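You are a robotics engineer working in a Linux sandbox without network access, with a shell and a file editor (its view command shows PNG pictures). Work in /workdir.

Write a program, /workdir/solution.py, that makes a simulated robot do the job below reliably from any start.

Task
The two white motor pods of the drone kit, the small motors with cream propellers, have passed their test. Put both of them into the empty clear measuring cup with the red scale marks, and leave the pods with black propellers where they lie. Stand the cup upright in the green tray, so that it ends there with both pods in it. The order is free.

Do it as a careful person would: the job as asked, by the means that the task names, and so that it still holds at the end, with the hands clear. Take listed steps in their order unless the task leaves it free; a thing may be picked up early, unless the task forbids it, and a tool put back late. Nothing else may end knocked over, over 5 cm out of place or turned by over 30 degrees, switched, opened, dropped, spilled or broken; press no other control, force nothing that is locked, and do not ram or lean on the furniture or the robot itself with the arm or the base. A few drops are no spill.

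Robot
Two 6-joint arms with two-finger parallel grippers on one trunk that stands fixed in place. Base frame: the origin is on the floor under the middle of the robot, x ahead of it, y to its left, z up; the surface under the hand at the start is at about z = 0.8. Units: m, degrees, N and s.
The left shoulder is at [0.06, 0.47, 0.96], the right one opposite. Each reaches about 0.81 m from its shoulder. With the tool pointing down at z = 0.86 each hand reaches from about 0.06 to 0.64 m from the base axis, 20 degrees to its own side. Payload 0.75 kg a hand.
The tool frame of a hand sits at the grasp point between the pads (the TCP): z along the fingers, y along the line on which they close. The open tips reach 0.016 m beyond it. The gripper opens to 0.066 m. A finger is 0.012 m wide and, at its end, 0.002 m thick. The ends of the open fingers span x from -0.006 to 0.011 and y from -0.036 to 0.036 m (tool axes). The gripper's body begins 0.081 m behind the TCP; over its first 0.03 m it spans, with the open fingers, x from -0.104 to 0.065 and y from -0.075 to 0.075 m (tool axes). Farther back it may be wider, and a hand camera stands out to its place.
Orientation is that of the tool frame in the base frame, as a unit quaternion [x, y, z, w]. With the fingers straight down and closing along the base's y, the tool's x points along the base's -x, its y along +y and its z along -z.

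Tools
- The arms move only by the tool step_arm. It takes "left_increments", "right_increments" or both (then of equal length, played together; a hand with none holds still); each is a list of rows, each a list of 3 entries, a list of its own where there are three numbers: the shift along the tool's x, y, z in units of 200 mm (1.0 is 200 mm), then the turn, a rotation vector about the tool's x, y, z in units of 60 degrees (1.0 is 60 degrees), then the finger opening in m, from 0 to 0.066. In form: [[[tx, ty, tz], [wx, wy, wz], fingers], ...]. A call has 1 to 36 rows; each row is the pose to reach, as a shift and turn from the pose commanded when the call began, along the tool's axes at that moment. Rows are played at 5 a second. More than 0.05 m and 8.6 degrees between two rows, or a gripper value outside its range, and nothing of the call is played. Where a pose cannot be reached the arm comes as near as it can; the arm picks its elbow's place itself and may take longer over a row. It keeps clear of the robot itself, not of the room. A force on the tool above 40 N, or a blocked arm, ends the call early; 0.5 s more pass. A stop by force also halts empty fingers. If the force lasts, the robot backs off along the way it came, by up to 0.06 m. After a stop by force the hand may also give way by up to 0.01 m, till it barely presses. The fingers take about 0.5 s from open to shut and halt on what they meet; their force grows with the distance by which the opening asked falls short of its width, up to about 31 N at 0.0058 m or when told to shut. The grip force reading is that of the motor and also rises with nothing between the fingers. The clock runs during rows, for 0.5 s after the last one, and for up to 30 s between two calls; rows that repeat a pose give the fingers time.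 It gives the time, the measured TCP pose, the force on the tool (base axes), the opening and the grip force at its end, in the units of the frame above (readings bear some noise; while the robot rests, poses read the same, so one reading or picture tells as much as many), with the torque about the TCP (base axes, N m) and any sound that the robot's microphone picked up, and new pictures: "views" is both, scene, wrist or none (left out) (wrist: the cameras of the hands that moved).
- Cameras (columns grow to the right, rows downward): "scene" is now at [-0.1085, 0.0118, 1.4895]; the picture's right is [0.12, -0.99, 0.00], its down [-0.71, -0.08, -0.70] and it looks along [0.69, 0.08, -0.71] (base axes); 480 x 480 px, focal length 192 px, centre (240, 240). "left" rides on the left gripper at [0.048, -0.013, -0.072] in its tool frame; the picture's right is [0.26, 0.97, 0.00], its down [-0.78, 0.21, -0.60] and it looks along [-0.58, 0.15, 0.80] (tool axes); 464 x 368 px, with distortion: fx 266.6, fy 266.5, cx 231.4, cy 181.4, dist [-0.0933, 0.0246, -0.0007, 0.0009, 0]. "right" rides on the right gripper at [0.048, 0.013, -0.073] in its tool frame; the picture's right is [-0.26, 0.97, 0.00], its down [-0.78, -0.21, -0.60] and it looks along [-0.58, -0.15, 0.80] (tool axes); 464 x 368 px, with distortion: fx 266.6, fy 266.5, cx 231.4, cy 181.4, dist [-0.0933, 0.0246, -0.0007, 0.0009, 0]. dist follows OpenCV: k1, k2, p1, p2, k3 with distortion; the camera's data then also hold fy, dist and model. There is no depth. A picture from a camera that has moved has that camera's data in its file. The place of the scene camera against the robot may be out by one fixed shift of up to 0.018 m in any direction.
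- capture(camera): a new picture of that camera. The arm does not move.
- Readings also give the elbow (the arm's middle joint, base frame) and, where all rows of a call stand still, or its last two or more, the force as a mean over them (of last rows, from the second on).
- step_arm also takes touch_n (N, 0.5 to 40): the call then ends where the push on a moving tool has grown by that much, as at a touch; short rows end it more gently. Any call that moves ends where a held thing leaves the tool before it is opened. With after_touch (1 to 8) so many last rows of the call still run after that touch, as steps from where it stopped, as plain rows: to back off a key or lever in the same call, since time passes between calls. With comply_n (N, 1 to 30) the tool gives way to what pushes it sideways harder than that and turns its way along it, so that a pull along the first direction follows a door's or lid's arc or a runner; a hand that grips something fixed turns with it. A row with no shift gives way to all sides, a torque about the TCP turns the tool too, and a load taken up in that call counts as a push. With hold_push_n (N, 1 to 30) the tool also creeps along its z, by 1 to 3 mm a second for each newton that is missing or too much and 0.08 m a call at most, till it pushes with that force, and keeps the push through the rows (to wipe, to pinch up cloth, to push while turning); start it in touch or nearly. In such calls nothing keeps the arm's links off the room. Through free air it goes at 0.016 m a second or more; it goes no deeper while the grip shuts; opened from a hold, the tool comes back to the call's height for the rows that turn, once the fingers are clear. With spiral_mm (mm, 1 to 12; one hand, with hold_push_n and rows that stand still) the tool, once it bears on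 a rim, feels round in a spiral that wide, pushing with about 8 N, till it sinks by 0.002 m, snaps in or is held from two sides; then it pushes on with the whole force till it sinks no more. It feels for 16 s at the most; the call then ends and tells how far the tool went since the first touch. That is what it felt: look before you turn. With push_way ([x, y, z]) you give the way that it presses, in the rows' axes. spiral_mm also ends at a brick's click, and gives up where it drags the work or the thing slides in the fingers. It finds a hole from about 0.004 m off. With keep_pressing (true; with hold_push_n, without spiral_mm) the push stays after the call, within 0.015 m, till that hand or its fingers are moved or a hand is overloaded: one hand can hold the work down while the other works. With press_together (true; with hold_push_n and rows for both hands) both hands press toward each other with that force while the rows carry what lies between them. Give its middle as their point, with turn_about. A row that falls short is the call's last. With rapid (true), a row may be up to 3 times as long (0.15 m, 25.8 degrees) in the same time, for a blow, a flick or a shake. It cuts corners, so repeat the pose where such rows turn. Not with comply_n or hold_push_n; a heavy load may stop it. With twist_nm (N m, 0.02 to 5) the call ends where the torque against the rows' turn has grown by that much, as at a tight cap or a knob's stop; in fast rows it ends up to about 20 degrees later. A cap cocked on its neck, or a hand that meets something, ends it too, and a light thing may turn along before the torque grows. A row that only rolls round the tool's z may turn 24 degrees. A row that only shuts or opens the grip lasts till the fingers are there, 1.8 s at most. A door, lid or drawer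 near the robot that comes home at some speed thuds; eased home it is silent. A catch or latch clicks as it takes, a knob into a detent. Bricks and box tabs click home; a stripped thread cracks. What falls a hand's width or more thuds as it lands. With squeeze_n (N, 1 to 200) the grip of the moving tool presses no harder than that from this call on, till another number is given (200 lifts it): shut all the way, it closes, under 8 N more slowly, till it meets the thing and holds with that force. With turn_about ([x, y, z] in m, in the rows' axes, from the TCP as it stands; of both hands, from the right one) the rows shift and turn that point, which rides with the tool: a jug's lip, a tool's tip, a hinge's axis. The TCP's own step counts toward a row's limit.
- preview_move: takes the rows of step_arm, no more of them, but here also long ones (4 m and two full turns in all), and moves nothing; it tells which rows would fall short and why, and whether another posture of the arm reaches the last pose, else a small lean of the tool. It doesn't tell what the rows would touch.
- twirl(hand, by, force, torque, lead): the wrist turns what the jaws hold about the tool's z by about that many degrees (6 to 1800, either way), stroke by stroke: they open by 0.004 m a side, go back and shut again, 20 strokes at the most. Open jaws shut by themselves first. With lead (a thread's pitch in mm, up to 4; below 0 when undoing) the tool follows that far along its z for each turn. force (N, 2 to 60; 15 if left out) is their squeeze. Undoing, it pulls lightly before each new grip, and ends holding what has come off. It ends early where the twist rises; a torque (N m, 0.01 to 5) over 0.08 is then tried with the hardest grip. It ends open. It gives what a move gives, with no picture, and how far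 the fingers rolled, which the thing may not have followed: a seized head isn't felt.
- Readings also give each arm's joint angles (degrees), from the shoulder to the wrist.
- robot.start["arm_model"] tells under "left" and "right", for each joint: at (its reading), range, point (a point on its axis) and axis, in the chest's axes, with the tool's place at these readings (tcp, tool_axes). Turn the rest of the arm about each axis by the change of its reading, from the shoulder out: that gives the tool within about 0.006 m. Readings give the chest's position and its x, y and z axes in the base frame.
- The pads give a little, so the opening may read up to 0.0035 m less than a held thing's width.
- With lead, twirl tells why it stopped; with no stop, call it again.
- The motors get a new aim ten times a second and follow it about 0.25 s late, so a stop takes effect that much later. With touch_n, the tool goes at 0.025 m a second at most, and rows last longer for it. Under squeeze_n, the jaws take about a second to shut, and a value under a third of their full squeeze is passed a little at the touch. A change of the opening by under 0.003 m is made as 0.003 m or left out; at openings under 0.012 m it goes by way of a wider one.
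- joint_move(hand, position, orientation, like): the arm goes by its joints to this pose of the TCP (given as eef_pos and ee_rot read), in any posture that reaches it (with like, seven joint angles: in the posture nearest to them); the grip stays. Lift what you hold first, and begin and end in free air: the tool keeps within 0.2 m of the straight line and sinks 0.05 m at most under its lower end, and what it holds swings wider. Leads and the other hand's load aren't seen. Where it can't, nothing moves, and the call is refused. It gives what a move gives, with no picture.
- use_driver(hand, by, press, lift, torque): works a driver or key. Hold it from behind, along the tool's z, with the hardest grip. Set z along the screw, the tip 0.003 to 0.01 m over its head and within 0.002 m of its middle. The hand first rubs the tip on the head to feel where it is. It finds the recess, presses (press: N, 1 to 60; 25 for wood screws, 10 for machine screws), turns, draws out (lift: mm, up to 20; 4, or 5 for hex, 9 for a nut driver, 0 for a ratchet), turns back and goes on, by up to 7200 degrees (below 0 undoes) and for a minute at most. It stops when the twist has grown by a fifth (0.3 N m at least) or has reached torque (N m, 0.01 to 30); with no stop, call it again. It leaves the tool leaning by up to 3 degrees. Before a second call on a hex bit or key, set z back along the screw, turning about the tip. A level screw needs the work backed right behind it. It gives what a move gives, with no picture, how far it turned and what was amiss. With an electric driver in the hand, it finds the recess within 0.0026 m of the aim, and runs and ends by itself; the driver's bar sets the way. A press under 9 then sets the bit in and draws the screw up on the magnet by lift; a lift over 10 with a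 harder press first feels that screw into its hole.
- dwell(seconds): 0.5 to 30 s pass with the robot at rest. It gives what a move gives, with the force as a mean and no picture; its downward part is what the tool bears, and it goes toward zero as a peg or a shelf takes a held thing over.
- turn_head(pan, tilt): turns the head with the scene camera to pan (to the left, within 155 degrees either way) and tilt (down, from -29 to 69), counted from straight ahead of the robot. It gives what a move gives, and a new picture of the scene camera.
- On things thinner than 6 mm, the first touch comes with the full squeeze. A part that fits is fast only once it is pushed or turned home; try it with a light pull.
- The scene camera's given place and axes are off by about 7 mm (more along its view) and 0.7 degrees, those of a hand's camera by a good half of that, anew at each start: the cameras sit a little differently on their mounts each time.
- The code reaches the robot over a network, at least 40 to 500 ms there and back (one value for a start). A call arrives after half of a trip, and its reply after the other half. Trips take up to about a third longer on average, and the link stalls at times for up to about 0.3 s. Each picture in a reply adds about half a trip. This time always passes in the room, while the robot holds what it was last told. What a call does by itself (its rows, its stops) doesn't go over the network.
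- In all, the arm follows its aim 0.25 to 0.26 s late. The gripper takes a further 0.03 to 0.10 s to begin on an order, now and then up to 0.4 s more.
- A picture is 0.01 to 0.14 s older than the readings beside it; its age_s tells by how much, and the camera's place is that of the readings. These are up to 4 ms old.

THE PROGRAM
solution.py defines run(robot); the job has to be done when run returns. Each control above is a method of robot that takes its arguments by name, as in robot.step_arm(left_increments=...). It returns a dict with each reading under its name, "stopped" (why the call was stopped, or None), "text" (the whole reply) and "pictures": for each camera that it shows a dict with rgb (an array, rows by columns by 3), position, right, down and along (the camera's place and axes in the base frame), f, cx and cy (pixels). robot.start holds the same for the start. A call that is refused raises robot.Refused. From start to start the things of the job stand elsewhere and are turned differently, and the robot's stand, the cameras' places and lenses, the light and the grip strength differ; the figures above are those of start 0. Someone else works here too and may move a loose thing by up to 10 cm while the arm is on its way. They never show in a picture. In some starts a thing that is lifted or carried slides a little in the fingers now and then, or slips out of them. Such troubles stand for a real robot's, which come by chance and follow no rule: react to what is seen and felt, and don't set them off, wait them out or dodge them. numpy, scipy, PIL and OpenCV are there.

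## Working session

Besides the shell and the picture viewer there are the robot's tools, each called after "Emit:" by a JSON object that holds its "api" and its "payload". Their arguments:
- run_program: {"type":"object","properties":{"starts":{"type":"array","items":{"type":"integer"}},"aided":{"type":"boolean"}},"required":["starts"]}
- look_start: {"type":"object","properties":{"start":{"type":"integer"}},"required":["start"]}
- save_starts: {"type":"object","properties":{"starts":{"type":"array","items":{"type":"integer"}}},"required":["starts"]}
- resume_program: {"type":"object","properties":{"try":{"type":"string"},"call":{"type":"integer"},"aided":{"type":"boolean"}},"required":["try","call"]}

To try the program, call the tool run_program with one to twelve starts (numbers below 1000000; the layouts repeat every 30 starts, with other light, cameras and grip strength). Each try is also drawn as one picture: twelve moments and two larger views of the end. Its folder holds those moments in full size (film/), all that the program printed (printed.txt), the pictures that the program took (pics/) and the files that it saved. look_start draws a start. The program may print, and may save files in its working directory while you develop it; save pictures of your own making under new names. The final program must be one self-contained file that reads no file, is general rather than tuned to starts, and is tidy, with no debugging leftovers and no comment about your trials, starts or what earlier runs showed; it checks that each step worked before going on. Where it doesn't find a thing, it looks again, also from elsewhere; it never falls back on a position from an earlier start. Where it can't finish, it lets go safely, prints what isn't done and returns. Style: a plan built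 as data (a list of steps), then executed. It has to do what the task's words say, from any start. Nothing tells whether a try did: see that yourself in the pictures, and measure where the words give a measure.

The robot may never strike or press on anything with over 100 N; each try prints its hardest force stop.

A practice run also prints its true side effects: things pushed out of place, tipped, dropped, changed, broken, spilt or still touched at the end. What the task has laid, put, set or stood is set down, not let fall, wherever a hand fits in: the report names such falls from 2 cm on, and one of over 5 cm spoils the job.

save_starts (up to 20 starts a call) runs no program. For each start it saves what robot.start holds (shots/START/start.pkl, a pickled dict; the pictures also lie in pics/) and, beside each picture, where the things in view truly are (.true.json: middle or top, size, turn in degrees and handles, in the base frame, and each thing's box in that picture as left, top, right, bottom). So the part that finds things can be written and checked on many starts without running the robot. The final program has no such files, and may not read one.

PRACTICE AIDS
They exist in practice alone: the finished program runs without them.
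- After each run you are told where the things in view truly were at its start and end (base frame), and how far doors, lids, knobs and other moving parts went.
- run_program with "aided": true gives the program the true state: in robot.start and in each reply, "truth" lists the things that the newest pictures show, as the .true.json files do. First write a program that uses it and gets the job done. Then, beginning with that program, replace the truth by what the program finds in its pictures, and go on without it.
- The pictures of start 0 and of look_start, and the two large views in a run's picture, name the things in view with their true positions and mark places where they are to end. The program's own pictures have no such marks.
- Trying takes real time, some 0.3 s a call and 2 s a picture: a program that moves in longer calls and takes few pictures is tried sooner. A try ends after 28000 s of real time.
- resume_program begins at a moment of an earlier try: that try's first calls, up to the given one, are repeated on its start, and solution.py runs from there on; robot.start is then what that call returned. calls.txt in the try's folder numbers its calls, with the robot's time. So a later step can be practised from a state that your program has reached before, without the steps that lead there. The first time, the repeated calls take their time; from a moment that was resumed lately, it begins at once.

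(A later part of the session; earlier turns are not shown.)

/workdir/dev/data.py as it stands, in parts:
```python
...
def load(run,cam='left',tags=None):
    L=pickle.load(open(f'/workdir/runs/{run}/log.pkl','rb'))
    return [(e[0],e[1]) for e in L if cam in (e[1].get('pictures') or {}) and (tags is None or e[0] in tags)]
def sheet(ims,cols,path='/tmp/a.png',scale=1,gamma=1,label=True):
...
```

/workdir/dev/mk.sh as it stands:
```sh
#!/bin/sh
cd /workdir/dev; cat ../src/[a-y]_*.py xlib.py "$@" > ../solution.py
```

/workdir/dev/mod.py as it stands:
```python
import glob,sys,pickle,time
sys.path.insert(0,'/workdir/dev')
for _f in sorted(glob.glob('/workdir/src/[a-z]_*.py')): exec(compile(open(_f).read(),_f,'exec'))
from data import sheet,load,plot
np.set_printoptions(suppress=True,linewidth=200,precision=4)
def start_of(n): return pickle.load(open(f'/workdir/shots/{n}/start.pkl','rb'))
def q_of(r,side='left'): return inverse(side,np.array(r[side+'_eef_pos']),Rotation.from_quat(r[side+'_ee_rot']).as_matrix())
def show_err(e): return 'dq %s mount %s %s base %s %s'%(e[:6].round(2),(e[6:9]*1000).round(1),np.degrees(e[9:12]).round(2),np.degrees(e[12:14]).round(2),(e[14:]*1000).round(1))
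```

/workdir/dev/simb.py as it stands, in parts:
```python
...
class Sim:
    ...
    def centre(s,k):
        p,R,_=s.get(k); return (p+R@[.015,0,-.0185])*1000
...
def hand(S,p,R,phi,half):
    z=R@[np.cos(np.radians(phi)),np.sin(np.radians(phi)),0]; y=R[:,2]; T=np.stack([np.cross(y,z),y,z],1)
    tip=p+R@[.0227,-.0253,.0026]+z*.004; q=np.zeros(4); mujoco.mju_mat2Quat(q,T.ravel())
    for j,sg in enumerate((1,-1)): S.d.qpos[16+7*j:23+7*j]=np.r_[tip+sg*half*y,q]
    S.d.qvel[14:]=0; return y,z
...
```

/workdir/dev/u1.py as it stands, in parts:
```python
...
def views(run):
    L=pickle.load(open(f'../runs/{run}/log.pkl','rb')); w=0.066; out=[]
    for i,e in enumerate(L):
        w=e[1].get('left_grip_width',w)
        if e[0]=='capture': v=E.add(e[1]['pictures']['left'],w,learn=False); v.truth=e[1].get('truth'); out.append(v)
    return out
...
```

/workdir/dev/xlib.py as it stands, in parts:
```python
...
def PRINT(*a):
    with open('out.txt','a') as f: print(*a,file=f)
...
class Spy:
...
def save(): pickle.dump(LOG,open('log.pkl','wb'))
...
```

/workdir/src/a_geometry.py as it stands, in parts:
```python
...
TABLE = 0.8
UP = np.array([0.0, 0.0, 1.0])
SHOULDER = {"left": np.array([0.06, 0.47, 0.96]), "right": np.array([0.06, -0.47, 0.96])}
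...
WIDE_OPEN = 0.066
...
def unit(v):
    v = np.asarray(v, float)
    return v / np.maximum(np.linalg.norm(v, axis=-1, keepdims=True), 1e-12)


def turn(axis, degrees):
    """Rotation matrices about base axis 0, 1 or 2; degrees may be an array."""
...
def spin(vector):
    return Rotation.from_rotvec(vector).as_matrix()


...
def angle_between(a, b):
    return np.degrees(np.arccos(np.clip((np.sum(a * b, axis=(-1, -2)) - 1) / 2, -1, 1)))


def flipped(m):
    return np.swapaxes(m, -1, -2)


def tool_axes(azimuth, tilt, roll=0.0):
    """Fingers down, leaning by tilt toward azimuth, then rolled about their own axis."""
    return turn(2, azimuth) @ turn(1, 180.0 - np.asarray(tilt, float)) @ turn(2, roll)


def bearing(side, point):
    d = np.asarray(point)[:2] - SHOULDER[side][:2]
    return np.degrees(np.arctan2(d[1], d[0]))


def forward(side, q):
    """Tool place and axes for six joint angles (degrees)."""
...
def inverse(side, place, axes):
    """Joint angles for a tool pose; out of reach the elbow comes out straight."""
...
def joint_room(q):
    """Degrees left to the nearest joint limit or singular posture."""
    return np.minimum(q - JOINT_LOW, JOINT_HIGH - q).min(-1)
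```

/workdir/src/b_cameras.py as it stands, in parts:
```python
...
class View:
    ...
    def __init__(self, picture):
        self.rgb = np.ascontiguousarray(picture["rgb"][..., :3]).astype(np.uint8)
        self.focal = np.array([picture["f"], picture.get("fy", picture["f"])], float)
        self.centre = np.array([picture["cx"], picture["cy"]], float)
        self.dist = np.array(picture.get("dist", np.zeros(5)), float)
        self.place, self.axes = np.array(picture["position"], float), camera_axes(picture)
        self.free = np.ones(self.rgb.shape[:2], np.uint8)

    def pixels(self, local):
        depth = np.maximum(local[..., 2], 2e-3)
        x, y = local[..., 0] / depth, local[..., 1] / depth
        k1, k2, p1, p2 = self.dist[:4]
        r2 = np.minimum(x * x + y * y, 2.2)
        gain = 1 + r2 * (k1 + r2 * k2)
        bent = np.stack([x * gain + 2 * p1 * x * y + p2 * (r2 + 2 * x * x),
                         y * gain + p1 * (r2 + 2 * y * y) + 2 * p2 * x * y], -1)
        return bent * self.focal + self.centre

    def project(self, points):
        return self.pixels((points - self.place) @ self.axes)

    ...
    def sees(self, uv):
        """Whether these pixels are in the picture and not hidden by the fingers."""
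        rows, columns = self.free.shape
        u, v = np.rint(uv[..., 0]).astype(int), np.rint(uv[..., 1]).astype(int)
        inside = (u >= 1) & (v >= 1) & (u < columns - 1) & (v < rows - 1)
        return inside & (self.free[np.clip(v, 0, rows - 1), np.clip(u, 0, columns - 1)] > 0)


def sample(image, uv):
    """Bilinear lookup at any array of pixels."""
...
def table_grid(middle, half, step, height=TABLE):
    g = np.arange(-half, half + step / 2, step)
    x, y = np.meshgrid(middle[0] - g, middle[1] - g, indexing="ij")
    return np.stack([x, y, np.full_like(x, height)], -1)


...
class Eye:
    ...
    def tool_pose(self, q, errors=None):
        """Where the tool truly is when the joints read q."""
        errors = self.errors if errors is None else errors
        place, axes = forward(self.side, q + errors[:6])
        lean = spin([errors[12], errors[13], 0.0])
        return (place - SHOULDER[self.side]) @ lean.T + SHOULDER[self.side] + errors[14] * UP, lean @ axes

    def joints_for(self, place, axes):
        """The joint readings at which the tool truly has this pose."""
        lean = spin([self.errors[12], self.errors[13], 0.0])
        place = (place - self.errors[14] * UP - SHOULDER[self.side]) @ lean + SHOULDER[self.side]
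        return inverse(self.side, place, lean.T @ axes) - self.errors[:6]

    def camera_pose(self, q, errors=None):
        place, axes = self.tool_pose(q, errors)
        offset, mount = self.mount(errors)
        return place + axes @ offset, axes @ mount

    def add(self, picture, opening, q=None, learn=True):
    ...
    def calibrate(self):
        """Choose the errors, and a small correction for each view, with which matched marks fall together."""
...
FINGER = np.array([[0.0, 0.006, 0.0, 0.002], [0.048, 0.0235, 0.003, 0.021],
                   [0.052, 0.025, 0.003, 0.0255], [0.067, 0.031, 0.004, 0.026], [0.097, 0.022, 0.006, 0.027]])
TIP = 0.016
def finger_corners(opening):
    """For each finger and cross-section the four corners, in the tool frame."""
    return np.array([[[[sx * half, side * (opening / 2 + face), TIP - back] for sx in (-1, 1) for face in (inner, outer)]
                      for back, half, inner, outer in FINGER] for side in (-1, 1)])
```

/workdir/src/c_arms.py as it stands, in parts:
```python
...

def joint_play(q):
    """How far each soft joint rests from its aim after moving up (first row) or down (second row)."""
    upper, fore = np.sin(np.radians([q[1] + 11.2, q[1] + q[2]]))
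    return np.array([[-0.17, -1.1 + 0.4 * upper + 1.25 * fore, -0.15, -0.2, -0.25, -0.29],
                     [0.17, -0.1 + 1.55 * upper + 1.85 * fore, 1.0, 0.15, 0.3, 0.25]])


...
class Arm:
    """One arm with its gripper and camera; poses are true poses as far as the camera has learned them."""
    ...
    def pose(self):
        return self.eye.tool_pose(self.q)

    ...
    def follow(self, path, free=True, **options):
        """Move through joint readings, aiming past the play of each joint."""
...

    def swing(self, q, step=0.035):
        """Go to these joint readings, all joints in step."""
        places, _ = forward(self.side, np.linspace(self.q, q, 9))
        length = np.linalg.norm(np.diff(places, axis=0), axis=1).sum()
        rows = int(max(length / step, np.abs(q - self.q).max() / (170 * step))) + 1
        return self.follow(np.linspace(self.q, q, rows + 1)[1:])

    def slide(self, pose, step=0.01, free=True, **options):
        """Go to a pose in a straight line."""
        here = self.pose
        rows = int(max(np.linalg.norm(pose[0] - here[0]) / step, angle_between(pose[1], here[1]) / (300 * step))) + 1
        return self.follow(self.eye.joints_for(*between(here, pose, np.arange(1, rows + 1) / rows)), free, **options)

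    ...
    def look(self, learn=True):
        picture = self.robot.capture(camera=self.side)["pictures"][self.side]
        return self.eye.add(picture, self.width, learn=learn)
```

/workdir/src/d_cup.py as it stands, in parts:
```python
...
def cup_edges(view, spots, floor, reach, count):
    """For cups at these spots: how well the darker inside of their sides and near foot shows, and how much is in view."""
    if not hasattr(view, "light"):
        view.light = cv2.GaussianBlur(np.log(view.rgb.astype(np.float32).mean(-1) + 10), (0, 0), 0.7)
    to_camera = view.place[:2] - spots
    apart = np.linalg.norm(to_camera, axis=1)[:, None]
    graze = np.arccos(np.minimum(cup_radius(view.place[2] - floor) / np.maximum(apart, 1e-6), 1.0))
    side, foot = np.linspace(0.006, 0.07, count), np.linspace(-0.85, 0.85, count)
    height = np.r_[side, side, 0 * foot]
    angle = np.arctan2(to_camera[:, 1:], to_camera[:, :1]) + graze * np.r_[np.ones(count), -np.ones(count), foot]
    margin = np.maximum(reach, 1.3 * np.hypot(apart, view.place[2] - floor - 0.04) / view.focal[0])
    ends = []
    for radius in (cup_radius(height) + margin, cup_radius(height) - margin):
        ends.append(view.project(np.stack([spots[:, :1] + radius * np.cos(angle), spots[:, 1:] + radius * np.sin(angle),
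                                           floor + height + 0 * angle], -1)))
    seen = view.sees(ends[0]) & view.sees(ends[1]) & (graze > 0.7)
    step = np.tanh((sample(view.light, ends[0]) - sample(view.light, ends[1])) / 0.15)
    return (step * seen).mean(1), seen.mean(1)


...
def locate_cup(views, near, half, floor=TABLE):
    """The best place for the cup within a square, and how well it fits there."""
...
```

View /tmp/a.png

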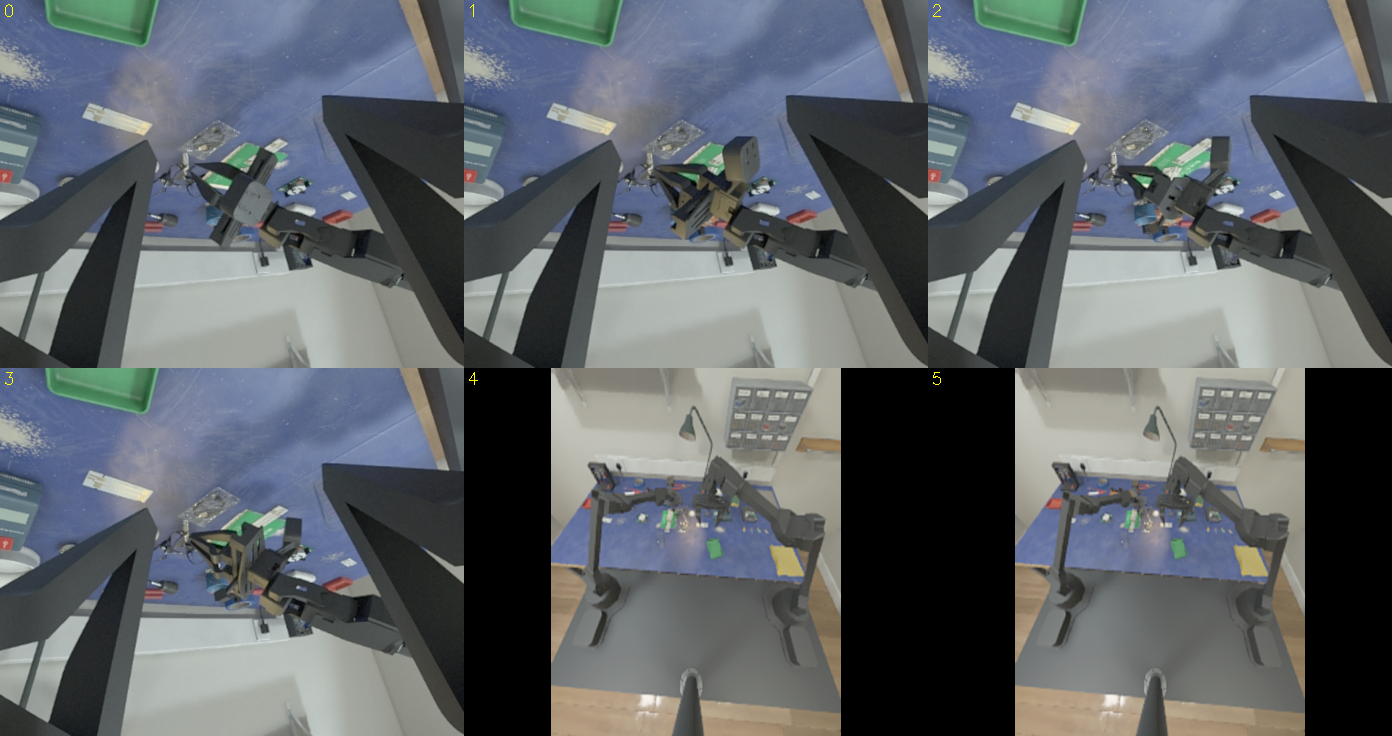

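```bash
cd /workdir; cat > src/c_hand.py <<'E'


# Lower and upper corners, in the tool frame, of the gripper's slide, camera, motor and wrist.
HAND_BOXES = np.array([[[-0.028, -0.077, -0.115], [0.028, 0.077, -0.08]], [[0.02, -0.036, -0.115], [0.068, 0.036, -0.064]],
                       [[-0.105, -0.036, -0.14], [0.0, 0.036, -0.08]], [[-0.04, -0.04, -0.25], [0.04, 0.04, -0.11]]])


def box_distance(gaps):
    return np.linalg.norm(np.maximum(gaps, 0), axis=-1) + np.minimum(gaps.max(-1), 0)


def hand_clearance(local, opening):
    """Rough distance from the gripper of points given in the tool frame (below zero: inside)."""
    x, y, back = local[..., 0], np.abs(local[..., 1]) - opening / 2, TIP - local[..., 2]
    half, inner, outer = (np.interp(back, FINGER[:, 0], FINGER[:, n]) for n in (1, 2, 3))
    gap = box_distance(np.stack([np.maximum(-back, back - 0.1), 0.94 * (np.abs(x) - half),
                                 np.maximum(inner - y, 0.92 * (y - outer))], -1))
    for low, high in HAND_BOXES:
        gap = np.minimum(gap, box_distance(np.maximum(low - local, local - high)))
    return gap


def hand_heights(place, axes, opening):
    """Height over the table of the lowest point of the fingers, and of the rest of the hand."""
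    rise = axes[..., 2, :]
    fingers = (rise @ finger_corners(opening).reshape(-1, 3).T).min(-1)
    body = (rise[..., None, None, :] * HAND_BOXES).min(-2).sum(-1).min(-1)
    return place[..., 2] + fingers - TABLE, place[..., 2] + body - TABLE
E
cat > src/e_pods.py <<'E'


# ---------------------------------------------------------------- the pods
# A pod's frame has its origin at the propeller's hub, z along the shaft and x toward the middle of the guard.

GUARD_RADIUS, GUARD_LEVEL, GUARD_SPAN, BLADE_LEVEL = 0.034, 0.002, 55.0, -0.0015
POD_MIDDLE, POD_BALANCE = np.array([0.015, 0.0, -0.0185]), np.array([0.003, 0.0, -0.018])
BODY = np.array([[-39, 3.9], [-36, 4.6], [-31, 5.1], [-26, 5.4], [-20, 5.5], [-15, 5.7], [-11, 3.7], [-7, 3.7]]) / 1000


def guard_arc(degrees):
    a = np.radians(degrees)
    return np.stack([GUARD_RADIUS * np.cos(a), GUARD_RADIUS * np.sin(a), GUARD_LEVEL + 0 * a], -1)


def struts(count):
    t = np.linspace(0.08, 0.96, count)[:, None]
    curve = np.hstack([(1 - t) ** 3, 3 * t * (1 - t) ** 2, 3 * t * t * (1 - t), t ** 3]) @ np.array(
        [[1.4, 6.1, -19.3], [10.0, 9.0, -15.2], [25.5, 13.2, -18.6], [30.3, 15.5, 2.0]]) / 1000
    return [curve, curve * [1, -1, 1]]


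def sections(line, width, depth, across=(0.1, 1.0, 0.2)):
    """Elliptic cross-sections along a line: the middle and two half axes of each."""
    way = unit(np.gradient(line, axis=0))
    second = unit(np.cross(way, across))
    return np.stack([line, np.cross(second, way) * np.reshape(width, (-1, 1)), second * np.reshape(depth, (-1, 1))], 1)


def guard_sections():
    arc = sections(guard_arc(np.linspace(1 - GUARD_SPAN, GUARD_SPAN - 1, 23)), 0.0016, 0.0007, UP)
    return np.concatenate([arc] + [sections(line, 0.0011, 0.0011) for line in struts(11)])


def body_sections():
    level = np.linspace(-0.036, -0.013, 10)
    radius = np.interp(level, BODY[:6, 0], BODY[:6, 1])
    hub = [[-0.001 * UP, 0.0027 * np.eye(3)[n], 0.0027 * np.eye(3)[n - 1]] for n in range(3)]
    return np.concatenate([sections(level[:, None] * UP, radius, radius), hub])


def blade_sections(degrees):
    out = np.linspace(0.006, 0.027, 7)
    width = np.interp(out, [0.006, 0.013, 0.02, 0.027], [0.003, 0.0043, 0.0041, 0.0028])
    blade = sections(np.c_[out, 0 * out, BLADE_LEVEL + 0 * out], width, 0.0005, [0.0, 0.96, -0.28])
    return np.concatenate([blade @ turn(2, degrees + half).T for half in (0, 180)])


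def pod_balls(blade):
    """The pod as small balls (x, y, z, radius); the first 25 are the guard's arc, the last 16 the propeller."""
    out = np.r_[np.linspace(-0.0283, -0.005, 8), np.linspace(0.005, 0.0283, 8)]
    parts = [(guard_arc(np.linspace(-GUARD_SPAN, GUARD_SPAN, 25)), 0.0012), (np.concatenate(struts(13)), 0.0012),
             (BODY[:, :1] * UP, BODY[:, 1]), (-0.001 * UP[None], 0.0026),
             (out[:, None] * turn(2, blade)[:, 0] + BLADE_LEVEL * UP, 0.0022)]
    return np.concatenate([np.c_[middles, np.broadcast_to(radius, len(middles))] for middles, radius in parts])


def climb(score, spread, rounds, count=96):
    """Random search, from zeros, for the few numbers with the best score."""
    chance, mean, scatter = np.random.default_rng(0), np.zeros(len(spread)), np.diag(np.square(spread))
    for _ in range(rounds):
        tries = chance.multivariate_normal(mean, scatter, count, method="eigh")
        best = tries[np.argsort(-score(tries))[:count // 8]]
        scatter, mean = 0.45 * scatter + 0.55 * (best - mean).T @ (best - mean) / len(best), best.mean(0)
    return mean


def dark_and_pale(view, blur):
    """Two measures of each pixel: one high for black things, one high for white and cream things."""
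    if ("tones", blur) not in view.cache:
        r, g, b = np.moveaxis(view.rgb.astype(np.float32), -1, 0)
        tones = np.stack([-np.log(0.1 * r + 0.4 * g + 0.5 * b + 10), 1.6 * np.log(r + 20) - 0.6 * np.log(b + 20)], -1)
        view.cache["tones", blur] = cv2.GaussianBlur(tones, (0, 0), 0.55 * blur)
    return view.cache["tones", blur]


class Pod:
    """A motor pod: its pose, the angle of its propeller, its colour and how well its guard showed."""

    def __init__(self, place, axes, blade=0.0, white=None):
        self.place, self.axes, self.blade, self.white, self.score = place, axes, blade, white, 0.0

    def at(self, local):
        return self.place + local @ self.axes.T

    def balls(self):
        balls = pod_balls(self.blade)
        return np.c_[self.at(balls[:, :3]), balls[:, 3]]

    def carried(self, pose):
        """The same pod, taken from the frame with this pose into the frame around it."""
        return Pod(pose[0] + pose[1] @ self.place, pose[1] @ self.axes, self.blade, self.white)

    def nudged(self, by):
        axes = self.axes @ spin(by[..., 3:] / 0.025)
        return self.at(POD_MIDDLE) + by[..., :3] - axes @ POD_MIDDLE, axes

    def outline(self, view, parts, blur):
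        """Points just outside and just inside both edges of each cross-section, as this view sees it."""
        ray = parts[:, 0] - (view.place - self.place) @ self.axes
        across = unit(np.cross(unit(np.cross(parts[:, 1], parts[:, 2])), ray))
        half = np.hypot((across * parts[:, 1]).sum(1), (across * parts[:, 2]).sum(1))
        pixel = blur * np.linalg.norm(ray, axis=1) / view.focal[0]
        inside, outside = np.maximum(half - pixel, 0), np.maximum(half, 0.6 * pixel) + pixel
        return (parts[:, 0] + np.stack([-outside, -inside, inside, outside])[..., None] * across).astype(np.float32)

    def matcher(self, views, parts, pale, blur):
        """A function that tells for many nudges how well these parts then stand out from their background."""
        outlines = [self.outline(view, parts, blur).reshape(-1, 3) for view in views]

        def match(by):
            places, axes = self.nudged(by)
            total, count = 0.0, 0.0
            for view, outline in zip(views, outlines):
                local = outline @ (flipped(axes) @ view.axes).astype(np.float32)
                local += ((places - view.place) @ view.axes)[:, None]
                uv = view.pixels(local).reshape(len(by), 4, -1, 2)
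                tones = sample(dark_and_pale(view, blur), uv)
                tone = np.where(pale, tones[..., 1], tones[..., 0])
                a, b = np.tanh(2 * (tone[:, 1] - tone[:, 0])), np.tanh(2 * (tone[:, 2] - tone[:, 3]))
                seen = view.sees(uv[:, 0]) & view.sees(uv[:, 3])
                total, count = total + ((a + b + 2 * np.minimum(a, b)) / 4 * seen).mean(1), count + seen.mean(1)
            return total / (0.75 * count + 0.25 * max(count.max(), 0.4 * len(views)))
        return match

    def shows(self, views, parts, pale):
        return float(self.matcher(views, parts, pale, 1)(np.zeros((1, 6)))[0])

    def parts(self):
        parts = guard_sections()
        guard = len(parts)
        if self.white is not None:
            parts = np.concatenate([parts, body_sections(), blade_sections(self.blade)])
        return parts, (np.arange(len(parts)) >= guard) & bool(self.white)

    def fit(self, views, blurs=(2, 1), penalty=lambda places, axes: 0.0):
        for blur in blurs:
            match = self.matcher(views, *self.parts(), blur)
            by = climb(lambda by: match(by) - penalty(*self.nudged(by)), [0.0006 * blur] * 6,
                       7 if len(views) > 3 else 16)
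            self.place, self.axes = self.nudged(by)
        self.score = self.shows(views, guard_sections(), False)
        return self

    def find_blade(self, views, white, angles):
        """The best of these propeller angles for a pod of this colour, and how well it shows."""
        scores = [self.shows(views, blade_sections(angle), white) for angle in angles]
        return float(angles[np.argmax(scores)]), max(scores)

    def find_colour(self, views):
        found = {white: self.find_blade(views, white, np.arange(-90, 90, 6)) for white in (True, False)}
        self.white = max(found, key=lambda white: found[white][1] + self.shows(views, body_sections(), white))
        self.blade, _ = self.find_blade(views, self.white, found[self.white][0] + np.arange(-4, 5, 2))


def thin_dark_lines(view):
    if "lines" not in view.cache:
        dark = dark_and_pale(view, 1)[..., 0]
        around = cv2.morphologyEx(cv2.GaussianBlur(dark, (0, 0), 1), cv2.MORPH_OPEN, np.ones((15, 15)))
        view.cache["lines"] = cv2.dilate(np.clip((dark - around) / 0.55, 0, 1), np.ones((2, 2)))
    return view.cache["lines"]


def guess_guards(views, low, high, count):
    """Likely poses of guards in a box: arcs through the places that look dark and thin from all sides."""
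    step, chance = 0.0013, np.random.default_rng(0)
    grid = np.stack(np.meshgrid(*[np.arange(a, b, step, np.float32) for a, b in zip(low, high)], indexing="ij"), -1)
    total, seen = 0.0, 0
    for view in views:
        uv = view.project(grid)
        visible = view.sees(uv)
        total, seen = total + visible * sample(thin_dark_lines(view), uv + 0.5), seen + visible
    volume = (total / np.maximum(seen + 0.3, 0.5 * len(views) + 1)).astype(np.float32)
    wide = np.pad(np.maximum(volume, ndimage.maximum_filter(volume, 3) - 0.15) ** 2, 1)

    def value(points):
        index = np.clip(np.rint((points - low) / step).astype(int) + 1, 0, np.array(wide.shape) - 1)
        return wide[index[..., 0], index[..., 1], index[..., 2]]

    peaks = np.flatnonzero(volume >= ndimage.maximum_filter(volume, 3) - 0.04)
    points = grid.reshape(-1, 3)[peaks[np.argsort(-volume.ravel()[peaks])[:2500]]]
    pairs = cKDTree(points).query_pairs(0.054, output_type="ndarray")
    a, b = points[pairs[chance.permutation(len(pairs))[:200000]].T]
    half = np.linalg.norm(b - a, axis=1) / 2
    a, b, half = (v[half > 0.018][:40000] for v in (a, b, half))
    y = unit(b - a)
    first, swing = unit(np.cross(y, chance.normal(size=y.shape))), np.radians(np.arange(0, 360, 15))[:, None, None]
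    x = np.cos(swing) * first + np.sin(swing) * np.cross(y, first)
    hubs = (a + b) / 2 - x * np.sqrt(GUARD_RADIUS ** 2 - half ** 2)[:, None]
    x, y, hubs = x.reshape(-1, 3), np.broadcast_to(y, x.shape).reshape(-1, 3), hubs.reshape(-1, 3)
    for degrees, keep in (([-14, 0, 14], 30000), (np.linspace(-40, 40, 15), 1500)):
        score = sum(value(hubs + along * x + across * y) for along, across, _ in guard_arc(np.array(degrees, float)))
        x, y, hubs = (v[np.argsort(-score)[:keep]] for v in (x, y, hubs))
    turns = np.array([turn(2, degrees) @ turn(0, flip) for degrees in range(-24, 25, 4) for flip in (0, 180)])
    axes = (np.stack([x, y, np.cross(x, y)], -1)[:, None] @ turns).reshape(-1, 3, 3)
    places = np.repeat(hubs, len(turns), 0) - GUARD_LEVEL * axes[..., 2]
    score = value(places[:, None] + guard_sections()[:, 0] @ flipped(axes)).mean(1)
    guesses = []
    while len(guesses) < count and len(score) and score.max() > 0:
        best = np.argmax(score)
        guesses.append(Pod(places[best], axes[best]))
        score[(np.linalg.norm(places - places[best], axis=1) < 0.008) & (angle_between(axes, axes[best]) < 22)] = 0
    return guesses


def detect_pods(views, middle, half, bottom=TABLE, top=TABLE + 0.062, most=10):
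    """The pods within a box, best seen first."""
    guesses = guess_guards(views, np.r_[middle[:2] - half, bottom], np.r_[middle[:2] + half, top], most)
    pods = []
    for pod in sorted((guess.fit(views, (2,)) for guess in guesses), key=lambda pod: -pod.score):
        arcs = [other.balls()[:25, :3] for other in pods]
        taken = any((cKDTree(arc).query(pod.balls()[:25, :3])[0] < 0.002).mean() > 0.5 for arc in arcs)
        if not taken and pod.fit(views, (1,)).score > LEAST_GUARD:
            pod.find_colour(views)
            pods.append(pod.fit(views, (1,)))
    return pods


LEAST_GUARD = 0.15
E
python - <<'E'
s=open('/workdir/src/b_cameras.py').read()
s=s.replace("        self.free = np.ones(self.rgb.shape[:2], np.uint8)\n","        self.free, self.cache = np.ones(self.rgb.shape[:2], np.uint8), {}\n")
s=s.replace('''        k1, k2, p1, p2 = self.dist[:4]
''','''        k1, k2, p1, p2 = self.dist[:4].tolist()
''')
s=s.replace('''        bent = np.stack([x * gain + 2 * p1 * x * y + p2 * (r2 + 2 * x * x),
                         y * gain + p1 * (r2 + 2 * y * y) + 2 * p2 * x * y], -1)
        return bent * self.focal + self.centre
''','''        (fx, fy), (cx, cy), gain = self.focal.tolist(), self.centre.tolist(), gain + 2 * (p1 * y + p2 * x)
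        return np.stack([(x * gain + p2 * r2) * fx + cx, (y * gain + p1 * r2) * fy + cy], -1)
''')
s=s.replace("        return self.pixels((points - self.place) @ self.axes)","        return self.pixels((points - self.place.astype(points.dtype)) @ self.axes.astype(points.dtype))")
open('/workdir/src/b_cameras.py','w').write(s)
s=open('/workdir/src/d_cup.py').read()
s=s.replace('''    if not hasattr(view, "light"):
        view.light = cv2''','''    if "light" not in view.cache:
        view.cache["light"] = cv2''').replace("sample(view.light, ends[0]) - sample(view.light, ends[1])",'sample(view.cache["light"], ends[0]) - sample(view.cache["light"], ends[1])')
open('/workdir/src/d_cup.py','w').write(s)
E
cd dev; cat > w1.py <<'E'
from mod import *
def show(p,V): return '%s z %s x %s %s blade %4.0f guard %.2f body %.2f/%.2f blade %.2f'%(p.place,p.axes[:,2].round(2),p.axes[:,0].round(2),'W' if p.white else 'b',p.blade,p.score,p.shows(V,body_sections(),True),p.shows(V,body_sections(),False),p.shows(V,blade_sections(p.blade),p.white))
if __name__=='__main__':
  for n,sel in ((7,[2,5,8,11,15,18,21,25]),(7,[3,6,10,14,20,23]),(4,[1,3,6,9,12,15,18])):
    E=pickle.load(open(f'/tmp/eye{n}.pkl','rb')); V=[E.views[k] for k in sel]
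    for v in V: v.cache={}
    c=np.mean([t['centre'] for t in __import__('json').load(open(f'../shots/{n}/pics/000_scene.true.json'))['things'] if 'white clock' in t['name']],0)
    t=time.time(); G=guess_guards(V,np.r_[c[:2]-.1,.8],np.r_[c[:2]+.1,.862],10); print(n,c,time.time()-t); t=time.time()
    for p in detect_pods(V,c,0.1): print('  ',show(p,V))
    print(time.time()-t)
E
python w1.py
```

```text
7 [0.616  0.1355 0.818 ] 0.5936672687530518
   [0.647  0.1887 0.8033] z [-0.02  1.   -0.07] x [0.64 0.07 0.76] W blade   56 guard 0.44 body 0.48/-0.62 blade 0.42
   [0.6071 0.1861 0.8043] z [ 0.95  0.32 -0.03] x [ 0.23 -0.63  0.74] b blade   48 guard 0.44 body -0.29/0.20 blade 0.17
   [0.5916 0.1251 0.8201] z [0.77 0.47 0.43] x [ 0.42 -0.88  0.21] W blade  -32 guard 0.42 body 0.48/-0.65 blade 0.58
   [0.6528 0.1062 0.803 ] z [-0.1  -0.99 -0.09] x [-0.63 -0.    0.77] b blade   52 guard 0.44 body -0.30/0.25 blade 0.40
1.2812731266021729
7 [0.616  0.1355 0.818 ] 0.45221757888793945
   [0.6468 0.1886 0.8032] z [-0.02  1.   -0.09] x [0.66 0.08 0.75] W blade   54 guard 0.39 body 0.48/-0.59 blade 0.52
   [0.644  0.1305 0.8276] z [-0.08 -0.78  0.62] x [-0.28 -0.58 -0.77] W blade   74 guard 0.20 body 0.19/-0.35 blade 0.00
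1.0667006969451904
4 [0.666  0.0855 0.818 ] 0.48383164405822754
0.8850953578948975
```

```bash
cd /workdir/dev; cat > w2.py <<'E'
from w1 import *
ims=[]
for n,sel in ((7,[3,6,10,14,20,23]),(4,[1,3,6,9,12,15,18])):
    E=pickle.load(open(f'/tmp/eye{n}.pkl','rb')); V=[E.views[k] for k in sel]
    for v in V: v.cache={}
    c=[.616,.135] if n==7 else [.666,.0855]
    g=np.stack(np.meshgrid(np.arange(c[0]-.1,c[0]+.1,.0013),np.arange(c[1]-.1,c[1]+.1,.0013),np.arange(.8,.862,.0013),indexing='ij'),-1).astype(np.float32)
    T=0;N=0
    for v in V: uv=v.project(g); ok=v.sees(uv); T=T+ok*sample(thin_dark_lines(v),uv+.5); N=N+ok
    S=T/np.maximum(N+.3,.5*len(V)+1); print(np.sort(S.ravel())[[-2500,-10000]])
    ims+=[v.rgb for v in V[:6]]+[np.repeat((thin_dark_lines(V[1])*255).astype(np.uint8)[...,None],3,2),cv2.resize(np.repeat((np.clip(S.max(2)*1.6-.6,0,1)*255).astype(np.uint8)[::-1,::-1,None],3,2),(464,368))]
sheet(ims,4,scale=.75)
E
python w2.py
```

```text
[0.9144 0.783 ]
[0.923  0.8022]
```

View /tmp/a.png

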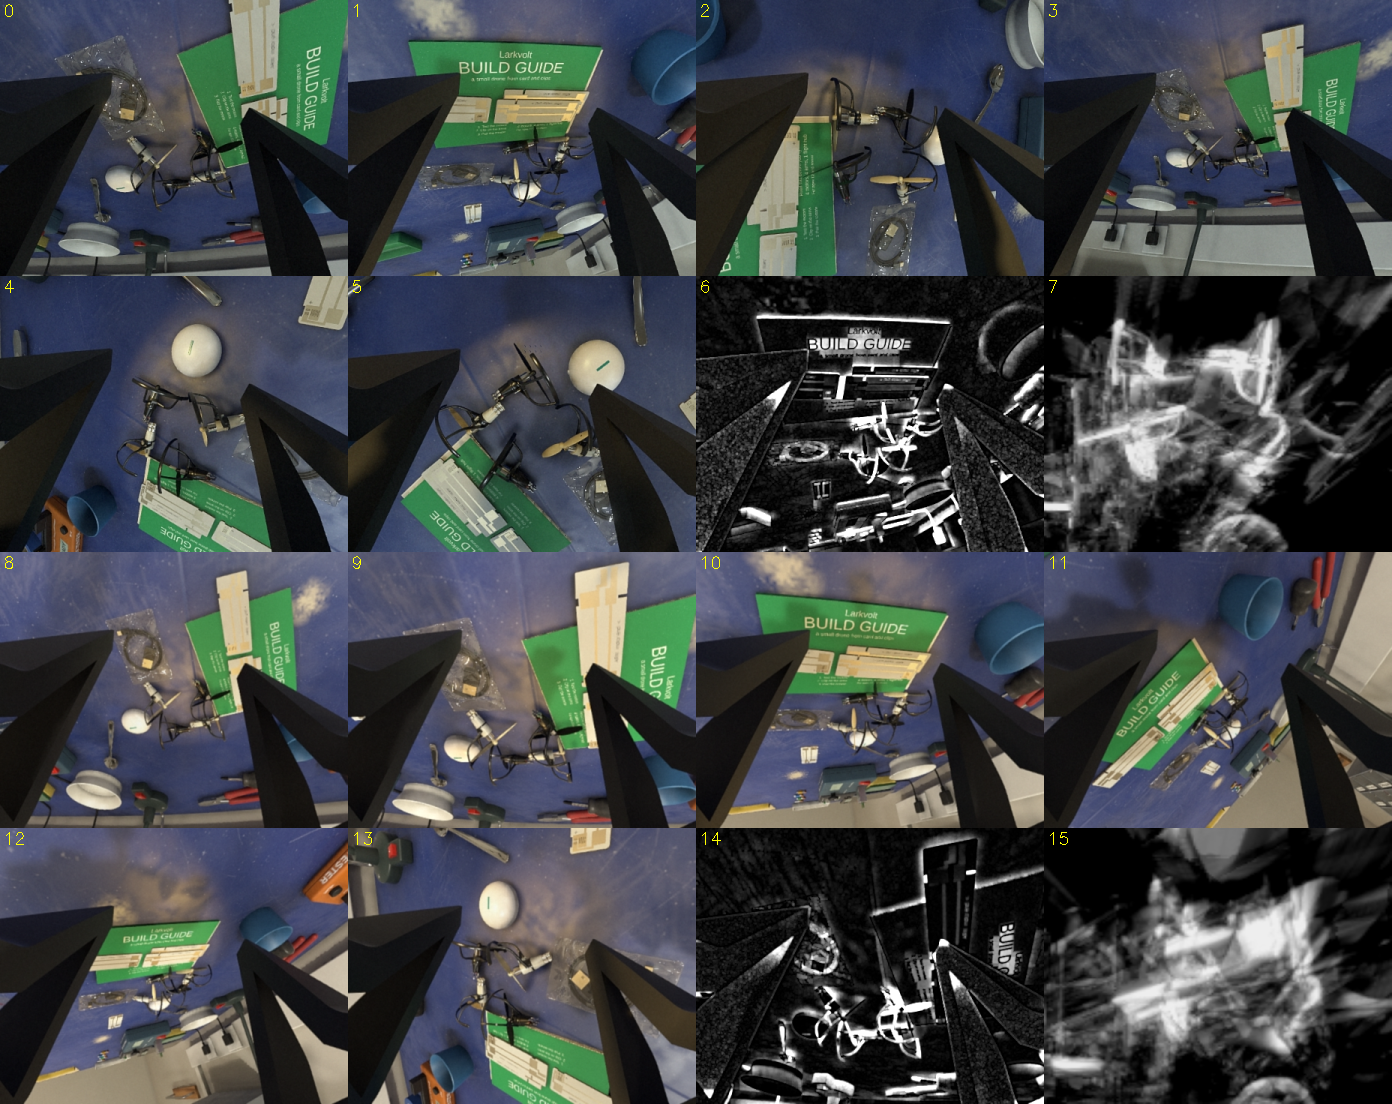

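```bash
cd /workdir; python - <<'E'
s=open('src/c_arms.py').read()
old=s[s.index("    def swing(self"):s.index("    def slide(self")]
new='''    def travel(self, q, step=0.04, load=np.zeros((1, 3))):
        """Swing to these joint readings, rising midway as far as needed to keep hand and load above everything."""
        places, _ = forward(self.side, np.linspace(self.q, q, 9))
        length = np.linalg.norm(np.diff(places, axis=0), axis=1).sum()
        shares = np.linspace(0, 1, int(max(length / step, np.abs(q - self.q).max() / (170 * step))) + 2)[:, None]
        for rise in range(0, 30, 2):
            path = self.q + shares * (q - self.q) - rise * np.sin(np.pi * shares) * np.eye(6)[1]
            places, axes = self.eye.tool_pose(path)
            low = np.min([*hand_heights(places, axes, self.opening), places[:, 2] - TABLE + (axes[:, 2] @ load.T).min(1)], 0)
            if low.min() > min(CRUISE, low[0], low[-1]) - 0.003:
                break
        return self.follow(path[1:])

'''
s=s.replace(old,new)
s=s.replace("def joint_play(q):","CRUISE = 0.1\n\n\ndef joint_play(q):",1).replace("arms\n\nCRUISE","arms\n\nCRUISE")
s+='''
    def viewpoints(self, target, distance, count, slant=42):
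        """Postures from which the camera sees a place from directions as different as the arm allows."""
        side, tilt, roll = (g.ravel() for g in np.meshgrid(np.arange(-60, 61, 20), np.arange(0, 61, 6), np.arange(-165, 166, 15)))
        axes = tool_axes(bearing(self.side, target) + side, tilt, roll)
        offset, mount = self.eye.mount()
        sight = axes @ mount @ unit([0.0, -0.1, 1.0])
        places = target - distance * sight - axes @ offset
        q = self.eye.joints_for(places, axes)
        fine = (joint_room(q) > 8) & (np.minimum(*hand_heights(places, axes, WIDE_OPEN)) > CRUISE - 0.005)
        fine &= (-sight[:, 2] > np.cos(np.radians(slant))) & (np.abs(q[:, 3]) < 75)
        q, sight, chosen = q[fine], sight[fine], []
        apart = -sight[:, 2]
        while len(chosen) < min(count, len(q)):
            chosen.append(np.argmax(apart - 0.0006 * np.abs(q[:, 3])))
            apart = np.linalg.norm(sight[:, None] - sight[chosen], axis=-1).min(1)
        tour = sorted(q[chosen], key=lambda posture: posture[5])
        return tour[::-1] if tour and abs(tour[-1][5] - self.q[5]) < abs(tour[0][5] - self.q[5]) else tour
'''
open('src/c_arms.py','w').write(s)
E
cd dev; python - <<'E'
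from mod import *
Q=np.array([[*start_of(n)[s+'_eef_pos'],*q_of(start_of(n),s),start_of(n)[s+'_grip_width']] for s in ('left','right') for n in range(30)])
for a in (Q[:30],Q[30:]): print(a.min(0).round(2),a.max(0).round(2))
class Rb: start=start_of(7)
A=Arm(Rb,'left')
for T,d,n in (([.68,.04,.82],.21,8),([.62,.14,.82],.21,8),([.25,.29,.87],.17,5),([.44,-.02,.87],.17,5),([.3,-.2,.87],.17,5)):
    print(T)
    for q in A.viewpoints(np.array(T),d,n):
        p,R=A.eye.camera_pose(q); s=unit(T-p); print('  ',q.round(0),'slant %.0f az %.0f'%(np.degrees(np.arccos(-s[2])),(np.degrees(np.arctan2(s[1],s[0]))-bearing('left',T)+180)%360-180))
g=table_grid([.45,.15],.45,.004); N=np.zeros(g.shape[:2])
for b,r,roll in [(-10,.25,0),(-40,.25,40),(-70,.25,0),(-75,.48,-20),(-55,.48,25),(-35,.48,-20),(-15,.48,25)]:
    q=inverse('left',SHOULDER['left']+turn(2,b)@[r,0,.08],tool_axes(b,8 if r>.3 else 0,roll)); print(q.round(0))
    v=A.eye.add(Rb.start['pictures']['left'],.066,q=q,learn=False); N+=v.sees(v.project(g))*(unit(v.place-g)[...,2]>.55)*((g-v.place)@v.axes[:,2]>0.1)
im=cv2.resize(cv2.applyColorMap((N*42).astype(np.uint8),cv2.COLORMAP_JET),None,fx=3,fy=3,interpolation=0); P=lambda x,y:(int((.6-y)/.004*3),int((.9-x)/.004*3))
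for r in ((.23,-.02,.44,.3),(.26,-.2,.46,.02),(.55,-.02,.71,.2)): cv2.rectangle(im,P(*r[:2]),P(*r[2:]),(255,255,255),2)
cv2.imwrite('/tmp/a.png',im)
E
```

```text
[  0.27   0.11   1.05 -44.72  -4.97  62.8   -0.15  91.03 -44.72   0.07] [  0.4    0.73   1.17  59.95  12.37  94.42   0.17 111.26  59.84   0.07]
[  0.27  -0.64   1.05 -27.7    2.21  15.63  -0.13  91.11 -27.7    0.07] [  0.38  -0.     1.11  63.86  46.47  88.63   0.13 118.57  63.78   0.07]
[0.68, 0.04, 0.82]
   [ 36.  50.  49.  -2.  34. 153.] slant 19 az 24
   [ 38.  49.  51.  -4.  32. 141.] slant 25 az 37
   [ 38.  59.  28.  -2.  51. 139.] slant 21 az 47
   [ 28.  55.  37.  27.  46. 127.] slant 17 az -20
   [ 30.  52.  43.  28.  43. 111.] slant 19 az 4
   [  37.   54.   39.  -19.   49. -120.] slant 28 az -30
   [  39.   50.   49.  -29.   39. -126.] slant 25 az -17
   [  31.   56.   35.    4.   47. -155.] slant 28 az -50
[0.62, 0.14, 0.82]
   [ 39.  47.  46. -16.  61. 153.] slant 22 az 93
   [ 18.  54.  35.  30.  70. 152.] slant 25 az -100
   [ 27.  45.  48.  13.  60. 137.] slant 1 az 156
   [36. 46. 46. -2. 70. 81.] slant 35 az 63
   [25. 52. 34. 22. 84. 54.] slant 21 az 27
   [29. 40. 59.  5. 71. -7.] slant 42 az 3
   [ 28.  51.  37.   0.  87. -48.] slant 36 az -26
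   [ 25.  53.  32.   1.  83. -96.] slant 36 az -58
[0.25, 0.29, 0.87]
   [ 47. -34. 147.  -3.  37. 156.] slant 8 az 91
   [ 58. -27. 141.  -8.  56.  53.] slant 42 az 43
   [ 44. -30. 144.  -5.  56. -37.] slant 40 az -14
   [  23.  -15.  131.   13.   62. -131.] slant 42 az -83
   [  39.   -8.  122.    0.   66. -164.] slant 31 az -145
[0.44, -0.02, 0.87]
   [ 64.  46.  47. -25.  69. 147.] slant 36 az 98
   [ 48.  36.  61.  14.  55. 136.] slant 1 az 156
   [57. 42. 50. -5. 77. 41.] slant 42 az 43
   [ 50.  39.  57.   0.  73. -47.] slant 42 az -23
   [  44.   57.   24.   13.   88. -138.] slant 39 az -92
[0.3, -0.2, 0.87]
   [ 71.  56.  27.  -1.  61. 151.] slant 10 az 53
   [ 74.  39.  68.  -6.  25. 113.] slant 40 az 44
   [ 77.  53.  35. -28.  67. -68.] slant 39 az -11
   [  73.   52.   36.  -15.   59. -124.] slant 25 az -40
   [  62.   60.   22.   18.   66. -151.] slant 39 az -71
[ 10. -20. 115.   0.  86.   0.]
[ 40. -20. 115.   0.  86. -40.]
[ 70. -20. 115.   0.  86.   0.]
[75. 19. 69.  0. 84. 20.]
[ 55.  19.  69.  -0.  84. -25.]
[35. 19. 69.  0. 84. 20.]
[ 15.  19.  69.  -0.  84. -25.]
```

View /tmp/a.png

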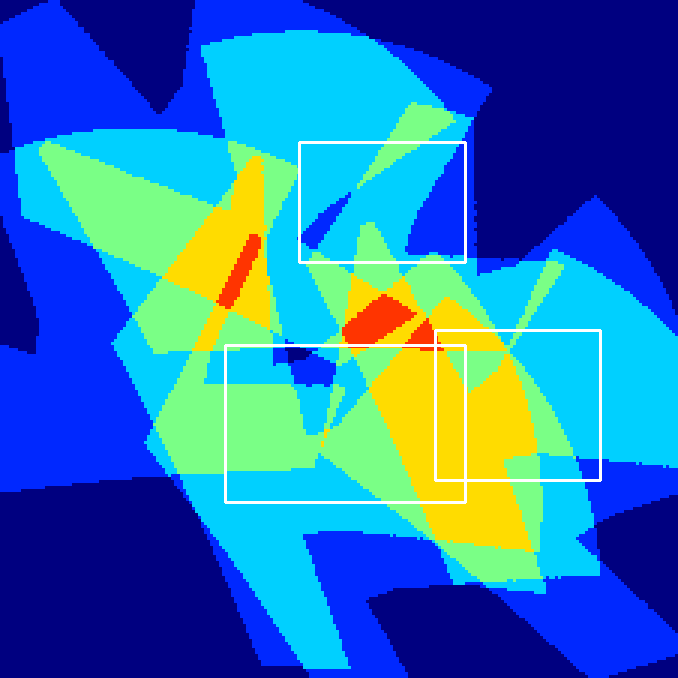

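```bash
cd /workdir/dev; python - <<'E'
from mod import *
class Rb: start=start_of(7)
A=Arm(Rb,'left'); v=A.eye.add(Rb.start['pictures']['left'],.066,learn=False)
g=table_grid([.45,.15],.45,.012,.82); d=g[...,:2]-SHOULDER['left'][:2]; r=np.linalg.norm(d,axis=-1); b=np.degrees(np.arctan2(d[...,1],d[...,0]))
ROI=(r>.17)&(r<.82)&(b>-80)&(b<-15)&(g[...,0]>.17)&(g[...,0]<.78); G=g[ROI]
C=[];M=[]
for bb in range(-80,-9,5):
 for rr in (.2,.28,.36,.44,.52,.58):
  for tilt in (0,15,30,40):
   for roll in range(-150,151,30):
    q=inverse('left',SHOULDER['left']+turn(2,bb)@[rr,0,.07],tool_axes(bb,tilt,roll)).round()
    if joint_room(q)<12: continue
    v.place,v.axes=A.eye.camera_pose(q); m=v.sees(v.project(G))&(unit(v.place-G)[...,2]>.68)&((G-v.place)@v.axes[:,2]>0.1); C.append(q); M.append(m)
M=np.array(M,int); C=np.array(C); rng=np.random.default_rng(0); val=np.array([0,5,7.5,8.6,9,9.1,9.1,9.1,9.1,9.1]); best=(0,)
for tr in range(12):
    S=list(rng.integers(len(M),size=8))
    for it in range(24): k=it%8; N=M[S].sum(0)-M[S[k]]; S[k]=np.argmax(M@(val[N+1]-val[N]))
    s=val[M[S].sum(0)].mean()
    if s>best[0]: best=(s,list(S))
S=best[1]; print(best[0],np.bincount(M[S].sum(0))); print(C[S][np.argsort(C[S][:,5])].astype(int).tolist())
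E
```

```text
8.12026678141136 [  5 156 706 868 282 251  45  11]
[[15, 12, 85, 0, 53, -150], [65, 19, 79, 0, 42, 150], [40, 19, 79, 0, 42, 150], [30, 19, 79, 0, 42, 150], [75, 19, 79, 0, 42, 150], [55, -3, 104, 0, 49, 150], [55, 19, 79, 0, 42, 150], [60, -18, 119, 0, 48, 150]]
```

```bash
cd /workdir/dev; cat > lay.py <<'E'
from mod import *
import json
def things(n):
    T=[]
    for f in glob.glob(f'/workdir/shots/{n}/pics/*.true.json'): T+=json.load(open(f))['things']
    return T
def layout(n):
    T=things(n); g=lambda s:next((t for t in T if t['name']==s),None)
    W={tuple(t['centre']) for t in T if 'white clock' in t['name']}; return g('measuring cup'),g('pass tray'),W,g('build guide')
if __name__=='__main__':
  for n in range(30):
    c,t,W,b=layout(n); d=lambda o:round(float(np.linalg.norm(np.array(o['centre'][:2])-SHOULDER['left'][:2])),2)
    print(n,'cup',c and c['centre'][:2],c and d(c),'tray',t['centre'][:2],d(t),t['yaw'],'shift',b and (np.array(b['centre'][:2])-[.56,.24]).round(2),'bright',int(start_of(n)['pictures']['left']['rgb'].mean()))
E
python lay.py
cat > e8.py <<'E'
SURVEY = [[20,12,85,0,53,-150], [35,-10,110,0,70,-50], [50,-15,118,0,65,60], [60,-18,119,0,48,150], [55,-3,104,0,49,150], [75,19,79,0,42,150], [62,19,79,0,42,150], [48,19,79,0,42,150], [32,19,79,0,42,150]]
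def run(robot):
    spy=Spy(robot); L,R=Arm(spy,'left'),Arm(spy,'right'); seen={}
    def note():
        for t in spy.truth:
            if 'white clock' in t['name']: seen[tuple(t['centre'])]=1
    try:
        if R.q[0]>5: R.travel(np.r_[5,R.q[1:]])
        for k,q in enumerate(SURVEY):
            L.travel(np.array(q,float)); L.look(); note()
            if k in (3,8): L.eye.calibrate()
        PRINT(L.eye.errors,seen); c=np.mean(list(seen),0)
        for q in L.viewpoints(np.r_[c[:2],.82],0.21,8,50): L.travel(q); L.look()
        L.eye.calibrate(); PRINT(L.eye.errors)
        cup,s=locate_cup(L.eye.views,[.38,.12],.28); PRINT(cup,s)
        for q in L.viewpoints(cup+[0,0,.06],0.18,4): L.travel(q); L.look()
        L.eye.calibrate(); PRINT(L.eye.errors)
    finally: save()
E
./mk.sh e8.py
```

```text
0 cup [0.315, 0.273] 0.32 tray [0.319, -0.116] 0.64 153.0 shift [0. 0.] bright 73
1 cup [0.384, 0.245] 0.39 tray [0.313, -0.108] 0.63 149.0 shift [ 0.05 -0.05] bright 89
2 cup [0.402, 0.049] 0.54 tray [0.261, -0.111] 0.61 73.0 shift [ 0.  -0.1] bright 79
3 cup [0.241, 0.231] 0.3 tray [0.403, -0.12] 0.68 46.0 shift [0. 0.] bright 83
4 cup [0.409, 0.111] 0.5 tray [0.319, -0.179] 0.7 36.0 shift [ 0.05 -0.05] bright 93
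5 cup [0.321, 0.16] 0.41 tray [0.28, -0.006] 0.52 -98.0 shift [ 0.   -0.05] bright 92
6 cup [0.288, 0.18] 0.37 tray [0.359, 0.022] 0.54 -41.0 shift [0.05 0.  ] bright 79
7 cup [0.353, 0.25] 0.37 tray [0.356, -0.114] 0.65 18.0 shift [0. 0.] bright 73
8 cup [0.418, 0.187] 0.46 tray [0.307, -0.05] 0.58 52.0 shift [0. 0.] bright 84
9 cup [0.395, 0.281] 0.38 tray [0.347, -0.142] 0.68 100.0 shift None bright 97
10 cup [0.414, 0.01] 0.58 tray [0.267, -0.1] 0.61 13.0 shift [ 0.  -0.1] bright 94
11 cup [0.227, 0.045] 0.46 tray [0.388, -0.19] 0.74 -97.0 shift None bright 72
12 cup [0.248, 0.001] 0.51 tray [0.347, -0.128] 0.66 -59.0 shift [ 0.  -0.1] bright 90
13 cup [0.232, 0.078] 0.43 tray [0.425, -0.144] 0.71 121.0 shift [ 0.   -0.05] bright 93
14 cup [0.443, 0.131] 0.51 tray [0.306, 0.015] 0.52 -145.0 shift [0.05 0.  ] bright 105
15 cup [0.397, -0.015] 0.59 tray [0.356, -0.193] 0.73 -28.0 shift None bright 87
16 cup [0.307, -0.01] 0.54 tray [0.463, -0.077] 0.68 -174.0 shift [ 0.05 -0.05] bright 82
17 cup [0.306, 0.142] 0.41 tray [0.334, -0.035] 0.57 -124.0 shift [ 0.   -0.05] bright 88
18 cup [0.396, 0.15] 0.46 tray [0.298, -0.018] 0.54 -5.0 shift [ 0.   -0.05] bright 97
19 cup [0.28, 0.162] 0.38 tray [0.273, -0.132] 0.64 -103.0 shift [ 0.  -0.1] bright 84
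20 cup [0.277, 0.161] 0.38 tray [0.335, -0.083] 0.62 -16.0 shift [ 0.   -0.05] bright 78Traceback (most recent call last):
  File "/workdir/dev/lay.py", line 13, in <module>
    print(n,'cup',c and c['centre'][:2],c and d(c),'tray',t['centre'][:2],d(t),t['yaw'],'shift',b and (np.array(b['centre'][:2])-[.56,.24]).round(2),'bright',int(start_of(n)['pictures']['left']['rgb'].mean()))
                                                          ~^^^^^^^^^^
TypeError: 'NoneType' object is not subscriptable
```

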